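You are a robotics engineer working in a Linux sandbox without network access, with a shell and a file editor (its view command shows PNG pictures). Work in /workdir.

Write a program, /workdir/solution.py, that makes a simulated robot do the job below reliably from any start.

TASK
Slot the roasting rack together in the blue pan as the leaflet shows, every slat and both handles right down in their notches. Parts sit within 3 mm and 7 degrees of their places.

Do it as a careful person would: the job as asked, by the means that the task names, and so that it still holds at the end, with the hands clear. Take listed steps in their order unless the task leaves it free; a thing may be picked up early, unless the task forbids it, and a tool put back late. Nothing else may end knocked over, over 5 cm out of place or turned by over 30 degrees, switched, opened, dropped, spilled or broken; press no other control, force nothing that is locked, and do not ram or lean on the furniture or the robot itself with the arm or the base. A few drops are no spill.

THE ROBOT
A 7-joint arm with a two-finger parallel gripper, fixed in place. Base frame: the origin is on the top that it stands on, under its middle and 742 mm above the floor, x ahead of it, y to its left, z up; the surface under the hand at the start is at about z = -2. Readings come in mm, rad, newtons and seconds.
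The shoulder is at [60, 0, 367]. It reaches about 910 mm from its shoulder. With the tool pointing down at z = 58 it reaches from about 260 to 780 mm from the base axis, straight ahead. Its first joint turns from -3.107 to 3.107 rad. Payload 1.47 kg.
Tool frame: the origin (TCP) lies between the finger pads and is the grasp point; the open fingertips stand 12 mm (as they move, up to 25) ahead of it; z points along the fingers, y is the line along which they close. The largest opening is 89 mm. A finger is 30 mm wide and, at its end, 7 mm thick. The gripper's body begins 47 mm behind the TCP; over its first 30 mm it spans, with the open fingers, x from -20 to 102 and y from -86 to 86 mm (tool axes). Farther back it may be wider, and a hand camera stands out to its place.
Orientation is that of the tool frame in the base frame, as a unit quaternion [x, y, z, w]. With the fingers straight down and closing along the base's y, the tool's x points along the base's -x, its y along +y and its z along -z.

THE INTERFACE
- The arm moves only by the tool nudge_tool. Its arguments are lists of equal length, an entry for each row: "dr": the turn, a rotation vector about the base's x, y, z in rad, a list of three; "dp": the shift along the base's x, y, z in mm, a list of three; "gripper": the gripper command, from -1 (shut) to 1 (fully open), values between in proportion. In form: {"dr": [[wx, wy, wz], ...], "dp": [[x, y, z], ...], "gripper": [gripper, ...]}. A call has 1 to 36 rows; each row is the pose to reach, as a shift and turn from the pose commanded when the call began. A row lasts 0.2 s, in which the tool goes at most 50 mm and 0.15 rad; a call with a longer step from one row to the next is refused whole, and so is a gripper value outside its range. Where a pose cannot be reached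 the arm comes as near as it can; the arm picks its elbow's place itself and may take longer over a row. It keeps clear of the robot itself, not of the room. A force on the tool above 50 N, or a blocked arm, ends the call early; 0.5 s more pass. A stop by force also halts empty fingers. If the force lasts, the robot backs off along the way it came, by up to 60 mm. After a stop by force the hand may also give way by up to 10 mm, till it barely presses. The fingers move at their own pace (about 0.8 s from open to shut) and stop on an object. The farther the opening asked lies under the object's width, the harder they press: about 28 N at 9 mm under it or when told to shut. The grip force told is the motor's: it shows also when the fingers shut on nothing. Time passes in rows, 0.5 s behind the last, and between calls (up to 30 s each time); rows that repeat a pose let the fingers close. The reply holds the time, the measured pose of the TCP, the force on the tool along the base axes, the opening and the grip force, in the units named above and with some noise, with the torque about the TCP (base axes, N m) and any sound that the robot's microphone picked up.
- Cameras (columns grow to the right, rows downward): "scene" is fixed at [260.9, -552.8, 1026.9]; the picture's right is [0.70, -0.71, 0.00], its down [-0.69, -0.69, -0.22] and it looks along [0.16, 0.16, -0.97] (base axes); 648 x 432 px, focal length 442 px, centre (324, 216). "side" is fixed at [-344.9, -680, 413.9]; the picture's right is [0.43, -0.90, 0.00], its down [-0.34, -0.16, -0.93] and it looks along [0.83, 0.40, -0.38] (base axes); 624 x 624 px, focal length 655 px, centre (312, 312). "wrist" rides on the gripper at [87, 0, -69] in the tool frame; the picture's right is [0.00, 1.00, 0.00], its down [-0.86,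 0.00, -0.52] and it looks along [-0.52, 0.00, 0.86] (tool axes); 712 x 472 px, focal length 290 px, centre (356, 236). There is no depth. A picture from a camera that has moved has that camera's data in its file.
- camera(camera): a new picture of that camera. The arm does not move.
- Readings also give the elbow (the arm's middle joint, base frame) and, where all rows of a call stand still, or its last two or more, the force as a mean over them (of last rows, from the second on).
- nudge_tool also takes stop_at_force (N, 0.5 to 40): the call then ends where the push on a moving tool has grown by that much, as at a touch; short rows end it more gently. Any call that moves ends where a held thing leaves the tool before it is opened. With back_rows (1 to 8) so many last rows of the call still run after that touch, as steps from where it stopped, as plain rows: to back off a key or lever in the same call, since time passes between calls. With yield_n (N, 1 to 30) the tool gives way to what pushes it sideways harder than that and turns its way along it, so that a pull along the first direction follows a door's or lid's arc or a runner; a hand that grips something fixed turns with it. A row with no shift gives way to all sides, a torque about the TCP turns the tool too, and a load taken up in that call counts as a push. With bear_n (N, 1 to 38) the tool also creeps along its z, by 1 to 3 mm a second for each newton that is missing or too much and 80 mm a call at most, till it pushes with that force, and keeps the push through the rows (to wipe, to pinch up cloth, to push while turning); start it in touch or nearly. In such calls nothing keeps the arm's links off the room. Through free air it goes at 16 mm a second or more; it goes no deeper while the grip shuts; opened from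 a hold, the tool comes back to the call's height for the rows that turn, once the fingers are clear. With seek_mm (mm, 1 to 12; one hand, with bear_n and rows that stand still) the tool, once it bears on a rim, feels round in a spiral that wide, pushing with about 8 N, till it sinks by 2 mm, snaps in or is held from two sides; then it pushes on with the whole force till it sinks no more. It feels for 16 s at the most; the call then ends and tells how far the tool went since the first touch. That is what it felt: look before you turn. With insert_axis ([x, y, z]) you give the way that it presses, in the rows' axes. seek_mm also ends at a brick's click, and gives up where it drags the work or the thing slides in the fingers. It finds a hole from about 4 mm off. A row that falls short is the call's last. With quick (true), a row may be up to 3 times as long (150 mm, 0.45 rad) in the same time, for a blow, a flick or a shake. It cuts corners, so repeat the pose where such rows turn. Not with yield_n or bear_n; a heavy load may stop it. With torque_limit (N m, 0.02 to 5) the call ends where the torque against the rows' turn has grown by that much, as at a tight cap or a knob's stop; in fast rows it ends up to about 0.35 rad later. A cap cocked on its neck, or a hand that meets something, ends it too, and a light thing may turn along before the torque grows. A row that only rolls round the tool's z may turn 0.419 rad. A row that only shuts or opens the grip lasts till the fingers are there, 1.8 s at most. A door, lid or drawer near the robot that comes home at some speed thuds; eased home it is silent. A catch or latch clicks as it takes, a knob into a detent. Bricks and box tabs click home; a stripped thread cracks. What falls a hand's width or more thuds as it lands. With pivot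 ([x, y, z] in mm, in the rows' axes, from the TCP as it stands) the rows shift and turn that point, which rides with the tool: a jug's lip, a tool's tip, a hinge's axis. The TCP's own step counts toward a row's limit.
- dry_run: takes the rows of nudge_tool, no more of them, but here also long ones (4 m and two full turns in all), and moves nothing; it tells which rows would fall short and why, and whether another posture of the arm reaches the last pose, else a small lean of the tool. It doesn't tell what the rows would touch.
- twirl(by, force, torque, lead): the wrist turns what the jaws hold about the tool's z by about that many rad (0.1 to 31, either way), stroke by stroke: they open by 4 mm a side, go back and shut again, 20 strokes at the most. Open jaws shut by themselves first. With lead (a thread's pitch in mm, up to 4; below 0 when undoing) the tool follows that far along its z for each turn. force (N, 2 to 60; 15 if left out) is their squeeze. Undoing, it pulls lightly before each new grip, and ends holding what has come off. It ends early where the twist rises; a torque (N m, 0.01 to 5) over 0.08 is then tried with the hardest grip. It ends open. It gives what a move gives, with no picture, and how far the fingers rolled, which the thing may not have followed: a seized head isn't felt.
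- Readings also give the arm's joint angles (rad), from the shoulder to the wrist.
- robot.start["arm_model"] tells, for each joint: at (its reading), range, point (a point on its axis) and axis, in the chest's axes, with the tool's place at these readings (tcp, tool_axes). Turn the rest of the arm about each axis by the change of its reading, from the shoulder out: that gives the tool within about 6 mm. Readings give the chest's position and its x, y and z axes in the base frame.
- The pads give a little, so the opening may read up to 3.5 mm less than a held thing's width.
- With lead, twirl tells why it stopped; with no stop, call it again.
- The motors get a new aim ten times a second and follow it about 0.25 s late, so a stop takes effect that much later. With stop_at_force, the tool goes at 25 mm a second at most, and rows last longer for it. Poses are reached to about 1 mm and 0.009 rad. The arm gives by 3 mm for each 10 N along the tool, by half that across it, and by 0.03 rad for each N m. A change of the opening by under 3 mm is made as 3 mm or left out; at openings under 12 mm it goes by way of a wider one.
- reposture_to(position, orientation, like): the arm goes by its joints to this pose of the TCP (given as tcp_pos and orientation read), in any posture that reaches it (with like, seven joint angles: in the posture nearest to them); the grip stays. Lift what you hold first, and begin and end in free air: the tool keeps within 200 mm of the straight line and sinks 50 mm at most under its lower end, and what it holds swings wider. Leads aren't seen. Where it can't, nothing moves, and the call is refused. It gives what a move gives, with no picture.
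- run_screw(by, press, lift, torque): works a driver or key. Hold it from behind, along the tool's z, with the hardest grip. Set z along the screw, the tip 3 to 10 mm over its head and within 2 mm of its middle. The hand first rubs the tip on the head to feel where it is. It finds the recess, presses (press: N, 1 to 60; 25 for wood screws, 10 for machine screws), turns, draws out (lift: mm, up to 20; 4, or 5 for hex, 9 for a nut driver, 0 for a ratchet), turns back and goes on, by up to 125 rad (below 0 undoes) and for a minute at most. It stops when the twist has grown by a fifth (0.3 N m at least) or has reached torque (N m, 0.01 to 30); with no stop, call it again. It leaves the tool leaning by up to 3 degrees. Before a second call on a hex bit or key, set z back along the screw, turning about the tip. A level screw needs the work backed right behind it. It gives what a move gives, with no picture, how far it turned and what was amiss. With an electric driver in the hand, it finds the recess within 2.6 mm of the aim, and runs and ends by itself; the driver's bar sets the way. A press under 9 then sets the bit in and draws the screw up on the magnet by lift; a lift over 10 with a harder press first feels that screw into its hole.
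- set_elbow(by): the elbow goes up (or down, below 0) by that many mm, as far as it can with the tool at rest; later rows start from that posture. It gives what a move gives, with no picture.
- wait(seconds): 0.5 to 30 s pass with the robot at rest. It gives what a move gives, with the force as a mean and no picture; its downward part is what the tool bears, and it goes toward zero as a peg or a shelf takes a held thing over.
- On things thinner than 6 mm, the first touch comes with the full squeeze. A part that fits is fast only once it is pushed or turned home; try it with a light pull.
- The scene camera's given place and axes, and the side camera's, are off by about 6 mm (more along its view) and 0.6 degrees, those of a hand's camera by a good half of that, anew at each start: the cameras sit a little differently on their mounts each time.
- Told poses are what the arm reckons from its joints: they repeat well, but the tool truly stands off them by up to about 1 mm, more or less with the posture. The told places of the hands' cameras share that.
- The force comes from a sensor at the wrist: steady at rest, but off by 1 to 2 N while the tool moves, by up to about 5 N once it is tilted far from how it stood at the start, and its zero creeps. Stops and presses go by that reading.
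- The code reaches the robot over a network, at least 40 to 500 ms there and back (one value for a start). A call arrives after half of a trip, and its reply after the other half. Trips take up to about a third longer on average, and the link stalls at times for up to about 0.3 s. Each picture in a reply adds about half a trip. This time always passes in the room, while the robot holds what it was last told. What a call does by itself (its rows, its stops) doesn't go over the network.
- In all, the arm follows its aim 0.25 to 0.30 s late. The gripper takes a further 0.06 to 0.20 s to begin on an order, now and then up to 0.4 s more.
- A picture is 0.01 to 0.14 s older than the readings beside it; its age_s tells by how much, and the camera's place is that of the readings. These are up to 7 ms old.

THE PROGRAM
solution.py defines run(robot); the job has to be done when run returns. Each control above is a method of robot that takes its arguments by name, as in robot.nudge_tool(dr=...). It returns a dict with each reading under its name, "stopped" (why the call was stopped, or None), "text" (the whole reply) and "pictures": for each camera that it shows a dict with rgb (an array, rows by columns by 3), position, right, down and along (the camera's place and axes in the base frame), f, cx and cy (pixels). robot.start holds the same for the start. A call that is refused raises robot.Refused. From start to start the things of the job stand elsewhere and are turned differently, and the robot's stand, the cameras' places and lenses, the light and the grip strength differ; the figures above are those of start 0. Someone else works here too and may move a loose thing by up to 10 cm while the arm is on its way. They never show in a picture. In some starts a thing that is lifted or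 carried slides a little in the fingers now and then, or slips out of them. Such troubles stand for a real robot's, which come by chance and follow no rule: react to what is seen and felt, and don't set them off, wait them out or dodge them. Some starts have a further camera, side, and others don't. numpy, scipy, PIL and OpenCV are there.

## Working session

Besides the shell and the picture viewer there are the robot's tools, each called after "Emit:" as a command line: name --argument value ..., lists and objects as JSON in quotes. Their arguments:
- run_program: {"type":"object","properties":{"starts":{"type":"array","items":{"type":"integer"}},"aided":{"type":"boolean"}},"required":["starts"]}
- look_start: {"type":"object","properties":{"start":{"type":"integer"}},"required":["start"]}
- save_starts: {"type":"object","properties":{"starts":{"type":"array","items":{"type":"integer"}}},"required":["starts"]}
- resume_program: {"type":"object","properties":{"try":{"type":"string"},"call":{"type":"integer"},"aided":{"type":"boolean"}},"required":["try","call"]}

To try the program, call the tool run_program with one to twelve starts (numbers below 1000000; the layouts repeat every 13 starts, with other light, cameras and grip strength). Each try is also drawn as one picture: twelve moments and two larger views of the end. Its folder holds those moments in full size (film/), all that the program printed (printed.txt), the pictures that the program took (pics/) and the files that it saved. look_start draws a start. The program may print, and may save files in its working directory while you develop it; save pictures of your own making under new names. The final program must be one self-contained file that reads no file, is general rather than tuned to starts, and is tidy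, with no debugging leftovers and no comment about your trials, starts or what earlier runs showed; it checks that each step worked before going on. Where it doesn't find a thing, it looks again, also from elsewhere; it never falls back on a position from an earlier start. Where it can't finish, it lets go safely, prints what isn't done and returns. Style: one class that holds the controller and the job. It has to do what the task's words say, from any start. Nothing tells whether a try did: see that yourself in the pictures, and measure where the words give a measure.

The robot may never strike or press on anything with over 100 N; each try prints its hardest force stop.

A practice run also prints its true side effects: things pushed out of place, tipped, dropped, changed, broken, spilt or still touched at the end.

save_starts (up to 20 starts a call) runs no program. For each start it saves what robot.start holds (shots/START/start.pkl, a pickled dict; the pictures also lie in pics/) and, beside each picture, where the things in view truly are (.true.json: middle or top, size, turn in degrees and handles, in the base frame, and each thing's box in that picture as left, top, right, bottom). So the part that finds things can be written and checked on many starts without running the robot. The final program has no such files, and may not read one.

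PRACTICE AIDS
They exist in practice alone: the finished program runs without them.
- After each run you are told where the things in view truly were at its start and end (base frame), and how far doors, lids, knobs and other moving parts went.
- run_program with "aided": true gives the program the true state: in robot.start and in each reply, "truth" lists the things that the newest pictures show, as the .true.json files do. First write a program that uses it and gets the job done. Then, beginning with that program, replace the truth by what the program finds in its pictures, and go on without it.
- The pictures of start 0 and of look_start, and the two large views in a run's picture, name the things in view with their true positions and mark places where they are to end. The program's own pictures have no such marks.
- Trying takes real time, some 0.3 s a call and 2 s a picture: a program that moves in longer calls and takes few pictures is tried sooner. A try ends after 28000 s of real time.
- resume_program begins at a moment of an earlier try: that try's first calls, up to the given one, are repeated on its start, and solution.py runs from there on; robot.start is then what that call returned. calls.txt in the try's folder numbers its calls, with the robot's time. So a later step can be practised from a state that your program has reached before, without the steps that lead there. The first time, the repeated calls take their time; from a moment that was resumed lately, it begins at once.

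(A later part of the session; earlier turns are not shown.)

```bash
cd /workdir && sed -n 420,900p sol.py
```

```text
            back = fingertip(self.jaws) - fingertip(before)
            self.move(self.aim - back * self.aim_rot[:, 2], dwell=1)
        self.set_jaws(0.0)

    def load(self):
        """The force and the torque on the tool at rest."""
        self.move(self.aim, dwell=1)
        return np.array([*self.reading["ft_force"], *self.reading["torque"]])

    def grips(self, thickness, excess=3.0):
        return max(1.8, thickness - 3.5) < self.reading["opening"] < thickness + excess

    def forget_hold(self):
        """Notes where the held part leaves the hand."""
        ahead = self.aim_rot[:, 0]
        self.loose[-1] = pose_along(self.aim - self.off_grip[0] * ahead, ahead)
        self.held, self.off_grip = None, np.zeros(3)

    def touch_down(self, height, beyond, force, step=2.0):
        """Goes down till it really presses on something, at most so far beyond the height at
        which that is expected. Tells how far above that height it ended."""
        free = self.reading["ft_force"][2]
        for _ in range(6):
            before = self.tool()[0][2]
            stopped = self.move(np.array([*self.aim[:2], height - beyond]), step=step,
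                                stop_at_force=force)
            if (not stopped or before - self.tool()[0][2] < 0.5
                    or self.reading["ft_force"][2] - free > force / 2):
                break
        return self.tool()[0][2] - height

    # ---------------------------------------------------------------- seeing

    def look(self, camera="wrist"):
        return self.view_of(self.robot.camera(camera=camera)["pictures"][camera], camera)

    def view_of(self, picture, camera):
        """A picture with its camera, the colour cues, and the hand blanked out."""
        rgb = np.asarray(picture["rgb"], np.float32)
        red, green, blue = np.moveaxis(cv2.GaussianBlur(rgb, (0, 0), 0.8) + 6, 2, 0)
        view = SimpleNamespace(
            on_hand=camera == "wrist", place=np.array(picture["position"], float),
            axes=axes_of(picture), focal=picture["f"],
            centre=np.array([picture["cx"], picture["cy"]]) - 0.5,
            rgb=rgb.copy(), warm=(red - blue) / (red + blue), light=np.log(red + green + blue),
            yellow=0.6 * np.log(green / blue) - np.log(red / green))
        if view.on_hand:
            rot = view.axes @ self.camera_axes.T
            view.tool = view.place - rot @ self.camera_place, rot
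            hidden = self.hand_mask(view)
            for cue in (view.rgb, view.warm, view.light, view.yellow):
                cue[hidden] = np.nan
        return view

    def hand_mask(self, view):
        point, rot = view.tool
        inner = self.reading["opening"] / 2
        finger = ((-1, 27), (10, 27), (20, -16), (20, -22), (-1, -16))
        link = ((3, -15), (20, -20), (45, -35), (58, -52), (3, -52))
        solids = [[(x, side * (inner + y), z) for x in (-16, 18) for y, z in section]
                  for section in (finger, link) for side in (-1, 1)]
        solids.append([(x, y, z) for x, z in ((22, -45), (40, -75)) for y in (-90, 90)])
        return self.cover(view, [point + np.array(solid) @ rot.T for solid in solids])

    def camera_pose(self, view, mount=None):
        if not view.on_hand:
            return view.place, view.axes
        mount = self.mount if mount is None else mount
        return view.place + view.axes @ mount[:3], view.axes @ turn(mount[3:])

    def camera_ahead(self):
        """How far along the tool's x axis the hand camera sits."""
        return self.camera_place[0] + self.camera_axes[0] @ self.mount[:3]

    def project(self, view, points, mount=None):
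        place, axes = self.camera_pose(view, mount)
        seen = (points - place) @ axes
        return seen[..., :2] / np.maximum(seen[..., 2:], 1.0) * view.focal + view.centre

    def sample(self, view, cue, points):
        """A cue at a 2-D array of points in space; NaN where the picture doesn't show them."""
        pixels = np.clip(self.project(view, points), -9, 9999).astype(np.float32)
        return cv2.remap(getattr(view, cue), pixels, None, cv2.INTER_LINEAR,
                         borderMode=cv2.BORDER_CONSTANT, borderValue=(np.nan,) * 3)

    def pattern(self, thing, slack):
        """What a thing looks like: (cue, contrast, a, b), the cue being higher at a than at b."""
        if thing is self.pan:
            points, normals = outline(thing.half, 8, corner=25)
            return [("warm", 0.3, p + n * reach + UP * 26, p - n * reach + UP * 26)
                    for p, n in zip(points, normals) for reach in (8, 18)]
        points, normals = outline(thing.half, 7, corner=10)
        pairs = [("yellow", 0.07, p - n * reach + UP * 10, p + n * reach + UP * 10)
                 for p, n in zip(points, normals) for reach in (slack + 1, slack + 6)]
        for slot in thing.slots:
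            foot = np.array([0.0, slot.y, BOARD_TOP])
            for side in (-1, 1):
                if slot.kind is PLATE:
                    pairs += [("light", 0.6, foot + [side * 120, 0, 0], foot + [side * x, 0, 26])
                              for x in (15, 35, 55, 75, 90, 98)]
                elif slot.kind:
                    stations = (-106, -80, 80, 106) + ((-30, 30) if slot.kind is SLAT else ())
                    pairs += [("warm", 0.15, foot + [x, side * 10, BAR_HEIGHT],
                               foot + [x, 0, BAR_HEIGHT]) for x in stations]
                if slot.kind is HANDLE:
                    red = foot + UP * RED_HEIGHT
                    pairs += [("yellow", 0.4, red + [x, side * 16, 0], red + [x, side * 3, 0])
                              for x in np.linspace(-32, 32, 9)]
                    pairs += [("yellow", 0.4, red + [side * 48, y, 0], red + [side * 32, y, 0])
                              for y in (-3, 0, 3)]
        return pairs

    def match(self, thing, views, centre, span, yaws, cell):
        """The pose near centre at which the views show most of the thing's pattern, and the
        share of the pattern that agrees there."""
        pairs = self.pattern(thing, cell)
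        steps, border = int(span / cell), int(215 / cell)
        size = 2 * steps + 1
        axis = np.arange(-steps - border, steps + border + 1) * cell
        ends = np.array([pair[2:] for pair in pairs])
        scores = np.zeros((len(yaws), size, size), np.float32)
        for view in views:
            planes = {(cue, z): self.sample(view, cue, grid(centre[0] + axis, centre[1] + axis,
                                                            self.table + z))
                      for cue, z in {(p[0], end[2]) for p in pairs for end in p[2:]}}
            for score, yaw in zip(scores, yaws):
                cells = np.round(placed((0, 0, yaw), ends)[..., :2] / cell).astype(int) + border
                for (cue, contrast, a, b), ((ax, ay), (bx, by)) in zip(pairs, cells):
                    vote = (planes[cue, a[2]][ax:ax + size, ay:ay + size]
                            - planes[cue, b[2]][bx:bx + size, by:by + size]) / contrast
                    score += np.clip(cv2.patchNaNs(vote, 0), -1, 1)
        k, i, j = np.unravel_index(np.argmax(ndimage.gaussian_filter(scores, 0.7)), scores.shape)
        pose = np.array([centre[0] + (i - steps) * cell, centre[1] + (j - steps) * cell, yaws[k]])
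        shown = sum(np.isfinite(self.sample(view, "warm", self.world(pose, ends))).all(1).sum()
                    for view in views)
        return pose, scores[k, i, j] / max(shown, 0.4 * len(pairs))

    def find(self, thing, views, centre, span, yaws):
        """A wide search and a fine one; the thing's pose is updated if it is really there."""
        pose, _ = self.match(thing, views, centre, span, yaws, 8.0 if thing is self.pan else 4.0)
        pose, share = self.match(thing, views, pose, 9, pose[2] + np.arange(-6, 7) * 0.01, 1.0)
        self.note('find', thing.name, pose, share)  # DEV
        if share > 0.55:
            thing.pose = pose
        return share > 0.55

    def find_again(self, thing, *views):
        return self.find(thing, views, thing.pose, 130, thing.pose[2] + np.arange(-12, 13) * 0.05)

    def vantage(self, thing, aside, height):
        """A pose with the camera just inside one edge of a thing, looking back over it."""
        quarters = range(0, 4, 1 if thing is self.pan else 2)
        quarter = max(quarters,
                      key=lambda q: np.cos(thing.pose[2] + q * np.pi / 2 - bearing(thing.pose)))
        yaw = thing.pose[2] + quarter * np.pi / 2
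        point = self.world([*thing.pose[:2], yaw],
                           [thing.half[quarter % 2] - 12 - self.camera_ahead(), aside, height])
        return within(point, nearest(point[2]), farthest(point[2])), upright(yaw)

    def inspect(self, thing, first_height=CARRY_HEIGHT):
        """Looks at a thing from above, and from other places if it isn't found at once."""
        for aside, height in ((0, first_height), (0, SURVEY_HEIGHT), (90, 300.0), (-90, 300.0)):
            self.travel(*self.vantage(thing, aside, height))
            view = self.look()
            if self.find_again(thing, view) and (thing is not self.pan or self.fit_rim([view])):
                return view
        raise Unfinished("the %s is not to be found" % thing.name)

    def rim_edges(self, view, reach):
        """Where the rim meets what lies behind it: rim points, pixels, normals in the picture."""
        local, normals = outline(RIM_HALF, 30, corner=28)
        local += UP * RIM_HEIGHT
        eye = relative(self.pan.pose, self.camera_pose(view)[0])
        offsets = np.arange(-reach - 3, reach + 3.1, 0.25)
        lines = self.world(self.pan.pose, local[:, None] + offsets[:, None] * normals[:, None])
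        colours = self.sample(view, "rgb", lines)
        warmth = colours[..., 0] - colours[..., 2]
        rises = ndimage.gaussian_filter1d(warmth, 3, axis=1, order=1, mode="nearest")
        found = []
        for point, normal, line, rise in zip(local, normals, warmth, rises):
            if (eye - point) @ normal > -2 or np.isfinite(rise).mean() < 0.8:
                continue
            at = peak(np.nan_to_num(rise))
            if not 8 < at < len(offsets) - 9 or not line[int(at) + 8] - line[int(at) - 8] > 15:
                continue
            edge = point + normal * (offsets[0] + 0.25 * at)
            ends = self.world(self.pan.pose, [edge, edge + np.cross(UP, normal)])
            ends = self.project(view, ends)
            run = (ends[1] - ends[0]) / np.linalg.norm(ends[1] - ends[0])
            found.append([*point, *ends[0], run[1], -run[0]])
        return np.reshape(found, (-1, 7))

    def fit_rim(self, views, reaches=(14, 5, 2), calibrate=False, touched=None):
        """Fits the pan's pose to its rim. With calibrate, the hand camera's mount and the
        table's height are fitted too; touched is that height as the fingers felt it."""
        before = self.pan.pose, self.table, self.mount
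        state = np.array([*self.pan.pose, self.table, *self.mount])
        prior = np.array([*self.pan.pose, self.table if touched is None else touched, *[0] * 6])
        spread = np.array([30, 30, 0.3, 1.0, 20, 20, 20, 0.04, 0.04, 0.04])
        if calibrate:
            spread[3] = 40 if touched is None else 0.05
        free = 10 if calibrate else 4

        def misses(values):
            full = np.concatenate([values, state[free:]])
            rows = [((self.project(view, placed(full, e[:, :3]) + UP * full[3], full[4:])
                      - e[:, 3:5]) * e[:, 5:]).sum(1) for view, e in zip(views, edges)]
            return np.concatenate(rows + [((full - prior) / spread)[:free]])

        for reach in reaches:
            edges = [self.rim_edges(view, reach) for view in views]
            fit = least_squares(misses, state[:free], loss="cauchy", f_scale=0.15 * reach,
                                x_scale=spread[:free])
            state[:free] = fit.x
            self.pan.pose = state[:3].copy()
            if calibrate:
                self.table, self.mount = state[3], state[4:].copy()
        agreeing = np.vstack(edges)[np.abs(fit.fun[:-free]) < 0.7]
        counts = [np.isclose(np.abs(agreeing[:, axis]), RIM_HALF[axis]).sum() for axis in (0, 1)]
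        self.note('rim', state[:free], counts, len(fit.fun) - free, np.median(np.abs(fit.fun)))  # DEV
        if min(counts) < 4 + 4 * len(views) or len(agreeing) < 0.6 * (len(fit.fun) - free):
            self.pan.pose, self.table, self.mount = before
            return False
        return True

    def trace(self, view, kind, pose, foot):
        """Finds an upright part near that pose by its steel edge against the wood. Tells how
        much farther its end is, how far it is to the left and how much it is turned."""
        xs = np.arange(-kind.half + 8, kind.half + 40, 0.5)
        xs = xs[np.abs(xs) > (72 if kind is HANDLE else 0)]
        ys = np.arange(-13, 13.1, 0.25)
        tops = foot + np.interp(np.abs(xs), (0, kind.half), kind.top)
        warmth = self.sample(view, "warm", self.world(pose, grid(xs, ys, tops)))
        wood = np.nanpercentile(warmth, 70)
        steel = np.clip(1.6 * (wood - warmth) / max(wood, 0.15) - 0.3, 0, 1.4)
        band = ndimage.uniform_filter1d(np.nan_to_num(steel), 13, axis=1)
        shifts, slopes = np.arange(-6, 6.01, 0.1), np.arange(-25, 26) * 0.001
        across = (shifts[:, None, None] + slopes[:, None] * xs - ys[0]) * 4
        along = np.broadcast_to(np.arange(len(xs)), across.shape)
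        votes = ndimage.map_coordinates(ndimage.gaussian_filter1d(band, 2, axis=1),
                                        [along, across], order=1)
        i, j = np.unravel_index(np.argmax(votes.mean(2) - 20 * slopes ** 2), votes.shape[:2])
        line, left, right = (
            ndimage.map_coordinates(band, [along[i, j], across[i, j] + aside], order=1)
            for aside in (0, 20, -20))
        near = (xs > 72) & (xs < kind.half - 20)
        level = np.median(line[near])
        end = xs[np.argmax(np.cumsum((line - 0.45 * level) * (xs > 72)))] + 0.25
        self.note('trace', end - kind.half, shifts[i], np.degrees(slopes[j]), level, np.median(left[near]), np.median(right[near]))  # DEV
        if level < 0.3 + np.median(np.maximum(left, right)[near]):
            return None
        return np.array([end - kind.half, shifts[i], slopes[j]])

    def red_offset(self, view, pose, foot):
        """How far a handle's red grip is to the left of that pose. None if no red shows."""
        ys = np.arange(-20, 20.1, 0.25)
        points = self.world(pose, grid(np.arange(-10.0, 32.0, 2.0), ys, foot + RED_HEIGHT))
        redness = np.nan_to_num(self.sample(view, "rgb", points) @ [1.0, -2.15, 0.6], nan=-255)
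        red = redness > np.mean(np.percentile(redness, (40, 85), axis=1), axis=0)[:, None]
        surely = (red & (self.sample(view, "yellow", points) < -0.45)).sum(1) * 0.25 > 7
        rows = red[surely & (np.abs(red.sum(1) * 0.25 - HANDLE.thick) < 3)]
        if len(rows) < 5:
            return None
        return np.median(rows @ ys / rows.sum(1))

    def map_table(self):
        """Maps how far each spot is from whatever is neither open table nor part of the job."""
        points = grid(MAP_AXIS, MAP_AXIS, self.table)
        free = np.zeros(points.shape[:2], bool)
        for view in self.surveys:
            warmth = np.nan_to_num(self.sample(view, "warm", points))
            free |= warmth > max(0.12, 0.6 * np.nanpercentile(view.warm, 90))
        for thing in self.things:
            free |= (np.abs(relative(thing.pose, points)[..., :2]) < np.add(thing.half, 14)).all(2)
        free = ndimage.binary_closing(ndimage.binary_opening(free), iterations=5)
        x, y = points[..., 0], points[..., 1]
        free &= ~((x > STAND[0]) & (x < STAND[1]) & (y > STAND[2]) & (y < STAND[3]))
        cells = ndimage.distance_transform_edt(free) - ndimage.distance_transform_edt(~free)
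        self.room_map = ndimage.gaussian_filter(cells * MAP_CELL, 1.0)

    def room(self, points):
        cells = (np.moveaxis(points[..., :2], -1, 0) - MAP_AXIS[0]) / MAP_CELL
        return ndimage.map_coordinates(self.room_map, cells, order=1, mode="nearest")

    # ---------------------------------------------------------------- getting to know the table

    def survey(self):
        """Finds the pan and the boards, the table's height and the hand camera's mount."""
        self.jaws = 0.0
        self.raise_elbow()
        self.move(np.array([*self.aim[:2], max(self.aim[2], SURVEY_HEIGHT)]), dwell=4)
        self.discover([self.pan], SHOULDER, 850, [self.look("scene"), self.look()])
        for _ in range(3):
            if self.calibrate():
                break
        else:
            raise Unfinished("the pan's rim cannot be made out")
        self.surveys.append(self.look("scene"))
        self.discover(self.things[1:], self.pan.pose, 480, self.surveys[1:3], self.surveys[-1:])
        self.surveys += [self.inspect(board, 280.0) for board in self.things[1:]]
        self.map_table()

    def discover(self, things, centre, span, *view_sets):
        """Searches the given views, and then new ones from all round, for unlocated things."""
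        def more_views():
            yield from view_sets
            for angle in sorted((-1.5, -0.9, -0.3, 0.3, 0.9, 1.5),
                                key=lambda a: abs(a - bearing(self.aim) + 0.4)):
                point = SHOULDER * [1, 1, 0] + heading(angle) * 520 + UP * (SURVEY_HEIGHT + 30)
                self.travel(point, upright(angle))
                yield [self.look("scene")]
                yield [self.look()]

        for views in more_views():
            for thing in things:
                if thing.pose is None:
                    full_turn = 2 * np.pi if thing is self.plate_board else np.pi
                    self.find(thing, views, centre, span, np.arange(0, full_turn, 0.06))
            missing = [thing.name for thing in things if thing.pose is None]
            if not missing:
                return
        raise Unfinished("not found: " + ", ".join(missing))

    def calibrate(self):
        """Sees the pan from three sides and touches its floor. False if that doesn't agree."""
        yaw = bearing(self.pan.pose)
        point = within([*self.pan.pose[:2], SURVEY_HEIGHT], nearest(SURVEY_HEIGHT), 660.0)
        twist = lean_and_twist(self.aim, self.aim_rot)[1]
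        self.travel(point, upright(yaw - 0.7 * twist))
        self.unwind(point, upright(yaw))
        views = [self.look()]
        if not self.find_again(self.pan, views[0]):
            self.pan.pose = None
            self.discover([self.pan], SHOULDER, 850, views)
            return False
        for side in (yaw + np.pi / 2, yaw - np.pi / 2):
            point = self.world([*self.pan.pose[:2], side], [70, 0, CARRY_HEIGHT])
            self.travel(within(point, *EASY_REACH), upright(side))
            views.append(self.look())
        self.surveys = views
        if not self.fit_rim(views, (22, 12, 5, 2), calibrate=True):
            return False
        floor = within(self.world(self.pan.pose, [0, 0, PAN_FLOOR + FINGERTIP]), *EASY_REACH)
        self.travel(floor + UP * 75, self.aim_rot)
        self.move(floor + UP * 16, step=5, stop_at_force=8)
        touched = self.table + self.touch_down(floor[2], beyond=20, force=4, step=1.0)
        self.move(floor + UP * 100)
        self.note('touched', touched, self.table)  # DEV
        return (abs(touched - self.table) < 18
                and self.fit_rim(views, (4, 2), calibrate=True, touched=touched))

    # ---------------------------------------------------------------- sliding things into reach

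    def work_points(self, thing):
        """Where the hand still has to go on a thing, in the thing's frame."""
        if thing is self.pan:
            points = [seat.at for seat in self.seats if not seat.done]
        else:
            points = [(0, slot.y, 0) for slot in thing.slots if slot.kind]
        return np.reshape(points, (-1, 3))

    def out_of_reach(self, thing, shifts=(0.0, 0.0)):
        """By how much the work on a thing lies outside easy reach after each of the shifts."""
        points = placed(thing.pose, self.work_points(thing))[:, :2]
        spread = radius(np.asarray(shifts)[..., None, :] + points)
        return np.maximum(EASY_REACH[0] - spread, spread - EASY_REACH[1]).max(-1, initial=0)

    def shift_costs(self, thing, shifts):
        """How bad each shift is: long, not into reach, or close to something on its way."""
        rim = placed(thing.pose, outline(thing.half, 21)[0])[:, :2]
        wanted = np.minimum(self.room(rim), 20)
        crowding = np.max([(wanted - self.room(rim + share * shifts[:, None])).max(1)
                           for share in np.linspace(0, 1, 7)], axis=0)
        return (0.1 * np.linalg.norm(shifts, axis=1) + 0.1 * crowding ** 2
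                + 0.1 * self.out_of_reach(thing, shifts) ** 2)

    def plan_shifts(self):
        """Short shifts over open table that bring all work into easy reach, one for each thing."""
        steps = np.arange(-270, 271, 5.0)
        pan_shifts = grid(steps[::2], steps[::2], 0.0)[..., :2].reshape(-1, 1, 2)
        total, choices = self.shift_costs(self.pan, pan_shifts[:, 0]), [pan_shifts[:, 0]]
        for board in self.things[1:]:
            local = np.vstack([np.outer(steps, [slant, 1, 0])
                               for slant in np.linspace(-MAX_SLANT, MAX_SLANT, 7)])
            shifts = placed((0, 0, board.pose[2]), local)[:, :2]
            ends = shifts - pan_shifts
            gaps = [np.minimum.reduce([gap_between(board, self.pan, first + share * (ends - first))
                                       for share in (0, 0.5, 1)])
                    for first in (shifts, -pan_shifts)]
            crowding = np.maximum(0, min(16, gap_between(board, self.pan, 0)) - np.maximum(*gaps))
            costs = self.shift_costs(board, shifts) + 0.2 * crowding ** 2 + 0.4 * abs(local[:, 0])
            total += costs.min(1)
            choices.append(shifts[costs.argmin(1)])
        self.note('plan cost', total.min())  # DEV
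        return [choice[total.argmin()] for choice in choices]

    def bring_into_reach(self):
        for _ in range(3):
            if max(self.out_of_reach(thing) for thing in self.things) < 12:
                return
            shifts = self.plan_shifts()
            self.note('plan', shifts)  # DEV
            self.rearrange([(thing, thing.pose + [*shift, 0])
                            for thing, shift in zip(self.things, shifts)], 7.0)

    def rearrange(self, goals, tolerance):
        """Slides things to their goals, always that one first which has the most room."""
        def room_at_goal(entry):
            thing, goal = entry
            return min(gap_between(thing, other, (goal - thing.pose)[:2])
                       for other in self.things if other is not thing)

        while goals:
            goals = sorted(goals, key=room_at_goal)
            thing, goal = goals.pop()
            if np.linalg.norm(self.way_to(thing, goal)[:2]) > tolerance:
                self.inspect(thing)
            for _ in range(4):
                before, change = thing.pose, self.way_to(thing, goal)
                if np.linalg.norm(change[:2]) <= tolerance or not self.slide(thing, change):
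                    break
                self.inspect(thing)
                thing.slid = thing.slid + thing.pose - before

    @staticmethod
    def way_to(thing, goal):
        """The change of pose toward a goal. A board that is held by one of its parts only goes
        across its slots, for the part would slide along them."""
        along, across, _ = relative(thing.pose, goal)
        if any(slot.kind for slot in thing.slots):
            along = np.clip(along, -MAX_SLANT * abs(across), MAX_SLANT * abs(across))
        return placed((0, 0, thing.pose[2]), [along, across, wrap(goal[2] - thing.pose[2])])

    def holds_on(self, thing):
        """Places to take a thing by: (point between the pads, its depth along the tool, the
        tool's yaw, thickness, opening, the tool's axis to lean about, reluctance)."""
        holds = []
        if thing is self.pan:
            slats_in = self.seats[2].done
            for side in (-1, 1):
                holds.append(([side * 143.5, 0, 20], FINGERTIP, np.pi / 2, 4.0, 22.0, None, 0))
                if not slats_in:
                    holds.append(([0, side * 121.0, 20], FINGERTIP, 0.0, 4.0, 22.0, None, 0))
            if slats_in:
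                holds.append(([0, 0, LOWEST_SEAT + 10], FINGERTIP, 0.0, 3.0, 14.0, None, 45))
            return holds
        for slot in thing.slots:
            if slot.kind is HANDLE:
                holds.append(([0, slot.y, BOARD_TOP + RED_HEIGHT], 10.0, 0.0, 14.0, 36.0, 0, 40))
            elif slot.kind:
                holds.append(([0, slot.y, BOARD_TOP + slot.kind.grip], 0.0, 0.0, 3.0,
                              slot.kind.jaws, None, 0))
        if not holds:
            holds = [([side * BLOCK_AT, slot.y, BOARD_TOP + 2], FINGERTIP, np.pi / 2, 14.0, 34.0,
                      1, 0) for slot in thing.slots for side in (-1, 1)]
        return holds

    def meets_rack(self, point, rot):
        """Whether the camera or the back of the hand would meet the rack in the pan."""
        bulges = np.array([(x, y, z) for x, z in ((102, -47), (60, -47), (-40, -77), (-75, -77))
                           for y in (-20, 20)])
        spots = relative(self.pan.pose, point + bulges @ rot.T - UP * self.table)
        return (np.abs(spots) < [125, 115, 125]).all(1).any()

    def plan_slide(self, thing, change):
        """The hold that gets most of a change of pose done, with the least leverage."""
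        length = np.linalg.norm(change[:2])
        way = change * [1, 1, 0] / length
        poses = []
        for share in np.linspace(0, 1, int(length / 4) + 2):
            if any(gap_between(thing, other, share * change[:2])
                   < min(2, gap_between(thing, other, 0)) - 4
                   for other in self.things if other is not thing):
                break
            poses.append(thing.pose + share * change)
        plans = []
        for spot, depth, yaw, thick, jaws, hinge, reluctance in self.holds_on(thing):
            lever = placed((0, 0, thing.pose[2]), spot)
            effort = reluctance + abs(np.cross(way, lever)[2]) - 0.1 * way @ lever
            leans = [0.0] if hinge is None else np.arange(-7, 8) * 0.075
            for flip, lean in product((0, np.pi), leans):
```

```bash
cd /workdir && sed -n 900,1400p sol.py
```

```text
            for flip, lean in product((0, np.pi), leans):
                tilt = turn(np.eye(3)[hinge or 0] * lean)
                raised = np.add(spot, UP * 15 * abs(np.sin(lean)) * (hinge == 1))
                path = []
                for pose in poses:
                    rot = upright(pose[2] + yaw + flip) @ tilt
                    point = self.world(pose, raised) - depth * rot[:, 2]
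                    if not reachable(point, rot) or (hinge == 1 and self.meets_rack(point, rot)):
                        break
                    path.append((point, rot))
                if len(path) > 2:
                    cost = (20 * (len(poses) - len(path)) + effort + 250 * abs(lean)
                            + 8 * abs(lean_and_twist(*path[0])[1]))
                    plans.append(SimpleNamespace(cost=cost, start=path[0], end=path[-1], jaws=jaws,
                                                 thick=thick, pose=poses[len(path) - 1]))
        return min(plans, key=lambda plan: plan.cost, default=None)

    def slide(self, thing, change):
        """Takes hold of a thing and slides it over the table. False if there is no way to."""
        plan = self.plan_slide(thing, change)
        if plan is None:
            return False
        point, rot = plan.start
        self.note('slide', thing.name, point, plan.end[0], lean_and_twist(point, rot), plan.thick)  # DEV
        self.jaws = plan.jaws
        self.travel(point - 55 * rot[:, 2], rot)
        self.move(point - 30 * rot[:, 2], rot)
        if not self.move(point, step=5, stop_at_force=8):
            self.set_jaws(0.0)
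            self.note('hold', self.reading['opening'], self.reading['ft_force'])  # DEV
            if self.grips(plan.thick):
                end, end_rot = plan.end
                beyond = 4 * (end - point) / np.linalg.norm(end - point)
                press = -3.0 * UP * any(slot.kind for slot in thing.slots)
                self.move(point + press)
                if not self.move(end + beyond + press, end_rot, step=5, stop_at_force=35):
                    thing.pose = plan.pose
                self.note('slid', self.reading['opening'], self.reading['ft_force'], self.reading['torque'], self.tool()[0] - end)  # DEV
                self.move(np.array([*self.tool()[0][:2], point[2]]) - beyond / 4)
                self.note('relaxed', self.reading['ft_force'], self.tool()[0] - end)  # DEV
            self.set_jaws(plan.jaws)
        self.move(self.aim - 55 * self.aim_rot[:, 2], step=20)
        return True

    # ---------------------------------------------------------------- handling the parts

    def grip_pose(self, kind, pose, foot):
        """The tool's pose on an upright part whose lower edge is at that height."""
        return self.world(pose, self.off_grip + UP * (foot + kind.grip)), upright(pose[2])

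    def facing(self, kind, pose, foot):
        """The part's pose, turned end for end if the arm can take it better that way."""
        def effort(choice):
            point, rot = self.grip_pose(kind, choice, foot)
            stretch = max(0, radius(point) - EASY_REACH[1] - 15) / 5
            return 10 * (not reachable(point, rot)) + stretch + abs(lean_and_twist(point, rot)[1])

        return min((pose, pose + [0, 0, np.pi]), key=effort)

    def slot_pose(self, board, slot, kind):
        middle = placed(board.pose, [0, slot.y, 0])
        return self.facing(kind, np.array([*middle[:2], board.pose[2]]), BOARD_TOP)

    def seat_pose(self, seat):
        middle = placed(self.pan.pose, seat.at)
        return self.facing(seat.kind, np.array([*middle[:2], self.pan.pose[2] + seat.yaw]),
                           seat.at[2])

    def sight_part(self, board, slot):
        """Hovers over a part on its board till the picture shows it right under the hand."""
        kind = slot.kind
        for _ in range(5):
            self.bring_into_reach()
            expected = self.slot_pose(board, slot, kind)
            point, rot = self.grip_pose(kind, expected, BOARD_TOP)
            if not reachable(point, rot):
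                raise Unfinished("a %s is out of reach" % kind.name)
            self.jaws = kind.jaws
            self.travel(point + UP * 65 + (kind.half + 5 - self.camera_ahead()) * rot[:, 0], rot)
            view = self.look()
            if not self.find_again(board, view):
                self.inspect(board)
                continue
            pose = self.slot_pose(board, slot, kind)
            if np.linalg.norm((pose - expected)[:2]) > 5 or abs(wrap(pose[2] - expected[2])) > 0.05:
                continue
            change = self.trace(view, kind, pose, BOARD_TOP)
            if change is None:
                self.inspect(board)
                continue
            pose = shifted(pose, change)
            if kind is HANDLE:
                lean = (self.red_offset(view, pose, BOARD_TOP) or 0.0) / (RED_HEIGHT - BAR_HEIGHT)
                self.note('lean', np.degrees(lean))  # DEV
                pose = shifted(pose, [0, -16 * lean, 0])
            return pose
        self.vacate(slot, expected)
        raise Astray("a %s is not in its slot" % kind.name)

    def take(self, kind, pose, foot):
        """Grips an upright part from just above it and lifts it. False if that misses."""
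        point, rot = self.grip_pose(kind, pose, foot)
        self.jaws = kind.jaws
        self.move(point + UP * (kind.crown + FINGERTIP - kind.grip + 12), rot, step=20, dwell=1)
        if not self.move(point, step=5, stop_at_force=8):
            self.set_jaws(0.0)
            self.note('grip', self.reading['opening'], self.reading['ft_force'], self.tool()[0] - point)  # DEV
            if self.grips(kind.thick):
                self.held = kind
                self.move(point + UP * 25, step=6)
                self.move(self.grip_pose(kind, pose, self.headroom())[0], step=20)
                return True
            self.set_jaws(kind.jaws)
        self.move(point + UP * 65, step=20)
        return False

    def board_of(self, kind):
        return self.slat_board if kind is SLAT else self.plate_board

    def vacate(self, slot, pose):
        """A part counts as loose from leaving its slot till it is seated."""
        slot.kind = None
        self.loose.append(pose)

    def pick(self, kind):
        """Lifts that part of a kind out of its board which stands nearest to the pan."""
        board = self.board_of(kind)
        toward = np.sign(relative(board.pose, self.pan.pose)[1])
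        slot = max((slot for slot in board.slots if slot.kind is kind),
                   key=lambda slot: toward * slot.y)
        for _ in range(4):
            pose = self.sight_part(board, slot)
            self.vacate(slot, pose)
            if self.take(kind, pose, BOARD_TOP):
                return
            slot.kind = kind
            self.loose.pop()
        self.vacate(slot, pose)
        raise Astray("a %s is not where the fingers shut" % kind.name)

    def line_up(self, seat):
        """Carries the part over its seat, with a close look at the pan's rim on the way."""
        kind = seat.kind
        ahead = RIM_HALF[kind is PLATE] - 8 - self.camera_ahead() - self.off_grip[0]
        for _ in range(4):
            point, rot = self.grip_pose(kind, self.seat_pose(seat), seat.at[2] + 50)
            self.travel(point + ahead * rot[:, 0], rot, self.headroom() + kind.grip)
            if self.fit_rim([self.look()], (8, 4, 2)):
                self.move(*self.grip_pose(kind, self.seat_pose(seat), seat.at[2] + 45), step=25)
                return
            self.inspect(self.pan)
        raise Unfinished("a %s cannot be lined up with the pan" % kind.name)

    def headroom(self):
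        """The height at which a carried part's lower edge clears everything."""
        handle_in = any(seat.done and seat.kind is HANDLE for seat in self.seats)
        return HEADROOM + 38 * handle_in

    def wiggle(self, reach):
        """Rubs the held part to and fro under a light push, so that it drops into its joints."""
        middle, rot = np.array([*self.aim[:2], self.tool()[0][2] - 2.0]), self.aim_rot
        strokes = np.sin(np.arange(1, 9) * np.pi / 4)
        shifts = [np.zeros(3)] + [reach * stroke * rot @ heading(angle)
                                  for angle in np.radians([0, 90, 45, 135]) for stroke in strokes]
        self.follow([(middle + shift, rot) for shift in shifts])

    def feel_for_notches(self, height, highest):
        """Sets a handle down at places side by side till it sinks into the plates' notches, for
        rubbing would only swing it aside. False if it doesn't."""
        across = self.aim_rot[:, 1]
        middle, inward = self.aim, across * np.sign((self.pan.pose - self.aim)[:2] @ across[:2])
        for shift in 2.4 * np.array([1, -1, 0, 2, 3, -2, -3]):
            clear = height + max(highest, HANDLE.entry) + 14
            self.move(np.array([*self.aim[:2], clear]), step=10)
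            self.move(np.array([*(middle + shift * inward)[:2], clear]))
            gap = self.touch_down(height, beyond=6, force=6)
            self.note('!! peck', shift, gap)  # DEV
            if -4.5 < gap < max(highest - 5, HANDLE.entry - 4):
                return True
            highest = max(highest, gap)
        return False

    def work_in(self, seat):
        """Lowers the held part into its joints till it sinks no more; the hand ends too high if
        the part has sagged in the fingers. False if the part hasn't entered them."""
        height = self.table + seat.at[2] + seat.kind.grip + self.off_grip[2]
        self.move(np.array([*self.aim[:2], height + seat.kind.entry + 4]), step=4, stop_at_force=4)
        gap = self.touch_down(height, beyond=6, force=6)
        self.note('first gap', gap)  # DEV
        if seat.kind is HANDLE and not -2.2 < gap < HANDLE.entry - 4:
            if not self.feel_for_notches(height, gap):
                return False
            gap = self.tool()[0][2] - height
        reaches = [3.0, 5.0]
        while gap > 2.0 and reaches:
            self.wiggle(reaches[0])
            before, gap = gap, self.touch_down(height, beyond=6, force=6)
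            self.note('!! wiggle', reaches[0], before, gap)  # DEV
            if before - gap < 1.5:
                reaches = reaches[1:] if gap > 6 else []
        return seat.kind is HANDLE or -5 < gap < seat.kind.entry - 2

    def ease(self, tare):
        """Gives way to the joints' push on the held part, so that it won't jump when let go."""
        self.move(np.array([*self.aim[:2], self.tool()[0][2] - 1.0]))
        for _ in range(3):
            push = self.load() - tare
            give = np.clip(0.3 * push[:3] * [1, 1, 0], -1.0, 1.0)
            twist = np.clip(0.03 * push[5], -0.008, 0.008)
            self.note('strain', push[:3] @ self.aim_rot, push[3:] @ self.aim_rot)  # DEV
            if np.linalg.norm(give) < 0.4 and abs(twist) < 0.003:
                return
            self.move(self.aim + give, turn(UP * twist) @ self.aim_rot)

    def insert(self, seat):
        """Sets the held part into its seat and lets go. True if it is right down."""
        for _ in range(3):
            self.line_up(seat)
            tare = self.load()
            if self.work_in(seat):
                self.ease(tare)
                self.let_go(seat)
                return all(self.press_home(seat, *probe) for probe in seat.kind.probes)
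            self.move(self.aim + UP * 50, step=10)
        self.lay_aside()
        return False

    def over(self, seat, along=0.0, aside=0.0):
        """The tool's pose with the fingertips a little above the part in a seat."""
        pose = self.seat_pose(seat)
        height = seat.at[2] + seat.kind.crown + FINGERTIP + 14
        return self.world(pose, [along, aside, height]), upright(pose[2])

    def let_go(self, seat):
        self.forget_hold()
        self.set_jaws(seat.kind.thick + 11)
        rise = seat.kind.crown + FINGERTIP - seat.kind.grip + 12
        self.move(self.aim + UP * max(rise, self.over(seat)[0][2] - self.aim[2]), step=12)

    def press_home(self, seat, along, height):
        """Presses on the part's upper edge with one fingertip, or with the other if that finds
        nothing. True if the edge is as low as it should be."""
        home = self.table + seat.at[2] + height + FINGERTIP
        self.jaws = 0.0
        for aside in (3.5, -3.5):
            point, rot = self.over(seat, along, aside)
            point[2] = max(point[2], self.aim[2])
            self.move(point, rot, dwell=2)
            gap = self.touch_down(home, beyond=4, force=10)
            self.note('pressed' if abs(gap) < 2 else '!! pressed', gap)  # DEV
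            self.move(point, step=12)
            if gap > -3.0:
                return gap < 2.7
        return False

    def straighten(self, seat):
        """Looks whether a seated handle leans in its notches. If so, the fingers close in on
        its red grip, short of squeezing it, so that it settles upright."""
        for _ in range(6):
            self.jaws = HANDLE.jaws
            point, rot = self.over(seat, RIM_HALF[0] - 10 - self.camera_ahead())
            self.travel(within(point, NEAREST, farthest(point[2])), rot, height=0.0)
            view = self.look()
            if not self.fit_rim([view], (6, 2)):
                view = self.inspect(self.pan)
            pose = self.seat_pose(seat)
            offset = self.red_offset(view, pose, seat.at[2])
            self.note('upright', offset)  # DEV
            if offset is not None and abs(offset) < 3.0:
                return
            self.note('!! pinch', offset)  # DEV
            red, rot = self.grip_pose(HANDLE, pose, seat.at[2])
            rots = [rot @ turn([lean, 0, 0]) for lean in sorted(np.arange(-8, 9) * 0.08, key=abs)]
            rot = next((rot for rot in rots if reachable(red - 45 * rot[:, 2], rot)), None)
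            if rot is None:
                break
            self.travel(red - 45 * rot[:, 2], rot, height=170.0)
            if not self.move(red - 10 * rot[:, 2], step=5, stop_at_force=8):
                self.jaws = HANDLE.thick + 2.5
                self.move(self.aim, dwell=5)
                self.set_jaws(HANDLE.thick + 11)
            self.move(red - 45 * rot[:, 2], step=12)
        raise Unfinished("a handle does not stand upright")

    def fit_part(self, seat):
        """Brings a part into its seat, and fetches it again wherever else it ends up."""
        for _ in range(8):
            try:
                if self.loose:
                    self.retrieve(seat.kind)
                else:
                    self.pick(seat.kind)
                seat.done = self.insert(seat)
            except Astray as trouble:
                self.note('!! slipped', seat.kind.name)  # DEV
                print("Looking for it: %s." % trouble)
            if seat.done:
                self.loose.pop()
                return
        raise Unfinished("a %s does not go into its place" % seat.kind.name)

    # ---------------------------------------------------------------- finding a fallen part

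    def standing_parts(self):
        """The kind, pose and foot height of each part that stands on a board or in the pan."""
        parts = [(slot.kind, shifted(thing.pose, [0, slot.y, 0]), BOARD_TOP)
                 for thing in self.things for slot in thing.slots if slot.kind]
        return parts + [(seat.kind, shifted(self.pan.pose, [*seat.at[:2], seat.yaw]), seat.at[2])
                        for seat in self.seats if seat.done]

    def cover(self, view, solids, grow=0):
        """The pixels that convex solids cover in a view."""
        mask = np.zeros(view.warm.shape, np.uint8)
        for solid in solids:
            pixels = self.project(view, solid)
            pixels = pixels[np.abs(pixels).max(1) < 5000]
            if len(pixels):
                cv2.fillConvexPoly(mask, cv2.convexHull(np.round(pixels).astype(np.int32)), 1)
        kernel = np.ones((2 * abs(grow) + 1,) * 2, np.uint8)
        return (cv2.dilate if grow > 0 else cv2.erode)(mask, kernel) > 0

    def known_parts(self, view):
        """The pixels where standing parts don't look like the ground that they mirror."""
        solids = []
        for kind, pose, foot in self.standing_parts():
            depth = kind.top[1] if kind is PLATE else 2
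            for side in (-1, 1):
                spots = [(0, kind.top[0]), (side * (kind.half + 12), kind.top[1])]
                solids.append(self.world(pose, [(x, y, foot + max(0, z - drop)) for x, z in spots
                                                for y in (-3, 3) for drop in (0, depth)]))
            if kind is HANDLE:
                solids.append(self.world(pose, [(x, y * width, foot + z) for x in (-54, 54)
                                                for width, z in ((3, 22), (11, 52), (11, 66))
                                                for y in (-1, 1)]))
        return self.cover(view, solids, 1)

    def over_table(self, view):
        """The pixels that show open table, or things of the job on it."""
        place, axes = self.camera_pose(view)
        pixels = np.dstack(np.indices(view.warm.shape)[::-1]) - view.centre
        rays = pixels @ axes[:, :2].T / view.focal + axes[:, 2]
        rays /= np.maximum(-rays[..., 2:], 0.1)
        return np.all([self.room(place + rays * (place[2] - self.table - height)) > 4
                       for height in (0, 30)], axis=0)

    def mark_strange(self, view, kind):
        """Adds the cue "strange": 1 on steel or red that no standing part explains, -1 on bare
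        wood and bare pan, and 0 where there is no telling."""
        rim = outline(RIM_HALF, 20, corner=12)[0]
        pan = [self.world(self.pan.pose, np.vstack([rim, rim + UP * RIM_HEIGHT]))]
        in_pan = self.cover(view, pan, -4)
        on_wood = self.over_table(view) & ~self.cover(view, pan, 3)
        known = self.known_parts(view)
        size = int(1.5 * view.focal * kind.top[1] / (view.place[2] - self.table - 40))
        disc = cv2.getStructuringElement(cv2.MORPH_ELLIPSE, (size, size))

        def ground(cue, region):
            shown = region & ~known & np.isfinite(cue)
            filled = np.where(shown, cue, np.median(np.append(cue[shown], 0))).astype(np.float32)
            return cv2.morphologyEx(cv2.blur(filled, (7, 7)), cv2.MORPH_CLOSE, disc)

        strange = np.zeros_like(view.warm)
        for region, tint, dark_worth in ((on_wood, view.warm, 0.5), (in_pan, -view.warm, 0.0)):
            full = ground(tint, region)
            contrast = (0.45 * full - tint) / 0.14
            if kind is PLATE:
                darkness = (ground(view.light, region) - view.light - 0.6) / 0.25
                contrast = np.maximum(contrast, np.minimum(darkness, dark_worth))
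            trust = region * (full / 0.08 - 1.75).clip(0, 1)
            strange += trust * np.nan_to_num(contrast).clip(-1, 1)
        strange = np.fmax(strange, np.clip(-3 - view.yellow / 0.15, -1, 1))
        strange[known & (strange > 0)] = 0
        view.strange = strange

    @staticmethod
    def mark_edges(view):
        """Adds the cue "edges": strength times cosine and sine of twice the gradient's angle."""
        shades = cv2.GaussianBlur(np.log(view.rgb + 20), (0, 0), 0.9)
        down, right = np.nan_to_num(np.gradient(shades, axis=(0, 1)))
        doubled = ((right + 1j * down) ** 2).sum(2)
        strength = np.sqrt(np.abs(doubled)) + 1e-6
        doubled /= strength * (cv2.GaussianBlur(strength, (0, 0), 2.5) + 0.04)
        view.edges = np.dstack([doubled.real, doubled.imag])

    def area_shown(self, view, patches, origins, rots):
        """For each of many poses, how much of the table a part hides where it should. Steel
        that mirrors the table looks like wood, and counts neither way."""
        points, normals, dull = patches
        eye = self.camera_pose(view)[0]
        spots = origins[:, None] + points @ rots.swapaxes(1, 2)
        eyes = np.einsum("ni,nij->nj", eye - origins, rots)
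        facing = eyes @ normals.T - (points * normals).sum(1)
        depth = np.maximum(eye[2] - spots[..., 2], 100)
        shown = np.maximum(0, facing) / depth
        skyward = 2 * shown * (rots[:, 2] @ normals.T) / (normals ** 2).sum(1)
        shown *= np.clip((skyward - 0.7) / 0.6, dull, 1) * ((eye[2] - self.table) / depth) ** 2
        return (shown * np.nan_to_num(self.sample(view, "soft_strange", spots))).sum(1)

    def edges_shown(self, view, rim, origins, rots):
        """For each of many poses, how much of a part's outline the view shows as edges."""
        points, normals = rim
        rays = np.einsum("ni,nij->nj", self.camera_pose(view)[0] - origins, rots)[:, None] - points
        rays /= np.linalg.norm(rays, axis=2, keepdims=True)
        facing = (rays * normals).sum(2)
        crease = np.clip(np.minimum(1.2 * facing, 8 * np.abs(rays[..., 1])), 0, 1) ** 2
        total = 0
        for side, weight in ((1.5, np.where(facing > 0, crease, 1)), (-1.5, facing > 0)):
            faces = origins + side * np.sign(rays[:, :1, 1]) * rots[:, :, 1]
            spots = faces[:, None] + points @ rots.swapaxes(1, 2)
            run = np.gradient(self.project(view, spots) @ [1, 1j], axis=1)
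            cue = np.nan_to_num(self.sample(view, "soft_edges", spots)) @ [1, -1j]
            total -= (weight * (cue * (run / (np.abs(run) + 0.1)) ** 2).real).mean(1)
        return total

    def evidence(self, views, kind, origins, rots, scale):
        """How well all views agree with a part at each of many poses, judged at that scale."""
        step = 2.0 if scale < 0.5 else 4.0 if scale < 2.0 else 12.0
        patches, rim = skin(kind, max(step, 4.0)), contour(kind, step)
        totals = np.array([self.area_shown(view, patches, origins, rots) for view in views])
        if scale < 3.0:
            totals += [130 * kind.top[0] * self.edges_shown(view, rim, origins, rots)
                       for view in views]
        spots = origins[:, None] + contour(kind, 20.0)[0] @ rots.swapaxes(1, 2)
        lowest = self.height_over_floor(spots).min(1)
        agreed = 300 * np.sinh(np.arcsinh(totals / 300).mean(0))
        return agreed - 5 * kind.top[0] * np.abs(lowest - np.clip(lowest, -scale, 70))

    @staticmethod
    def soften(views, scale):
        for view in views:
            lenient = np.maximum(view.strange, -np.clip(1 - 0.25 * scale ** 2, 0.15, 1))
            view.soft_strange = cv2.GaussianBlur(lenient, (0, 0), 0.6 * scale)
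            view.soft_edges = cv2.GaussianBlur(view.edges, (0, 0), 0.6 * scale)

    def improve(self, views, kind, origins, rots, scales):
        """Lets each pose climb toward more evidence, by random steps of falling size."""
        count, tries, dice = len(origins), 24, self.dice
        for scale in scales:
            self.soften(views, scale)
            for _ in range(4):
                steps = dice.normal(size=(tries, count, 6)) * (dice.random((tries, count, 6)) < 0.5)
                steps[0] = 0
                steps = steps.reshape(-1, 6) * scale * [2.5, 1, 1, 2 / kind.top[1], 0.012, 0.012]
                old = np.tile(rots, (tries, 1, 1))
                new = old @ turn(steps[:, 3:])
                pivots = np.outer(dice.choice([0, 0.5, 1], len(old)), UP * kind.crown)
                moved = (np.tile(origins, (tries, 1)) + np.einsum("nij,nj->ni", old - new, pivots)
                         + np.einsum("nij,nj->ni", old, steps[:, :3]))
                scores = self.evidence(views, kind, moved, new, scale)
                best = scores.reshape(tries, count).argmax(0) * count + np.arange(count)
                origins, rots, scores = moved[best], new[best], scores[best]
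        order = np.argsort(-scores)
        return origins[order], rots[order], scores[order]

    def notches_shown(self, views, part, height):
        """How strongly the views show a slat's two notches at that height."""
        xs, zs = np.arange(-8, 8.1, 0.5), height + np.arange(-1.5, 2.0)
        total = 0.0
        for view, end in product(views, (-PLATE_AT, PLATE_AT)):
            points = part.origin + grid(end + xs, zs, 0.0)[..., [0, 2, 1]] @ part.rot.T
            shades = np.log(self.sample(view, "rgb", points) + 20).mean(1)
            middle = shades[10:-10]
            odd = ((middle - shades[:-20]) * (middle - shades[20:])).sum(1)
            total += np.sqrt(np.nan_to_num(odd).clip(0, 1).max())
        return total

    def locate(self, kind, views, near):
        """The pose in space of a part that lies about near that pose, or None."""
        for view in views:
            self.mark_strange(view, kind)
            self.mark_edges(view)
        self.soften(views, 8.0)
        origins, rots = [], []
        for roll in np.arange(12) * np.pi / 6:
            wide = self.dice.choice([0.4, 1.0, 2.0], (4000, 1))
            scatter = self.dice.normal(size=(2, 4000, 3))
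            places = [*near[:2], self.table + 28] + scatter[0] * wide * [45, 45, 14]
            angles = [near[2], 0, roll] + scatter[1] * wide ** [2, 1, 0] * [0.2, 0.06, 0]
            turns = Rotation.from_euler("ZYX", angles).as_matrix()
            places -= turns[:, :, 2] * kind.crown / 2
            best = np.argsort(-self.evidence(views, kind, places, turns, 8.0))[:3]
            origins.append(places[best])
            rots.append(turns[best])
        origins, rots, _ = self.improve(views, kind, np.vstack(origins), np.vstack(rots),
                                        (7, 5.5, 4, 3, 2.5))
        origins, rots, _ = self.improve(views, kind, origins[:14], rots[:14], (2.5, 2, 1.5))
        origins = np.vstack([origins[:3], origins[:3] + rots[:3, :, 2] * kind.top[0]])
        rots = np.vstack([rots[:3], rots[:3] * [1, -1, -1]])
        origins, rots, scores = self.improve(views, kind, origins, rots, np.geomspace(1.4, 0.15, 7))
        self.note("located", scores.round(), np.degrees(np.arccos(rots[:, 2, 2])).round())  # DEV
        part = SimpleNamespace(kind=kind, origin=origins[0], rot=rots[0])
        outlined = np.mean([self.edges_shown(view, contour(kind, 2.0), origins, rots)[0]
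                            for view in views])
        part.score = scores[0], outlined  # DEV
        self.note("outlined", outlined)  # DEV
        if kind is SLAT:
            low, high = (self.notches_shown(views, part, height) for height in (3, BAR_HEIGHT - 3))
            part.notch = low, high  # DEV
            self.note("notches", low, high)  # DEV
            if high > low + 0.5 * part.rot[2, 2]:
                part.origin = part.origin + part.rot[:, 2] * BAR_HEIGHT
```

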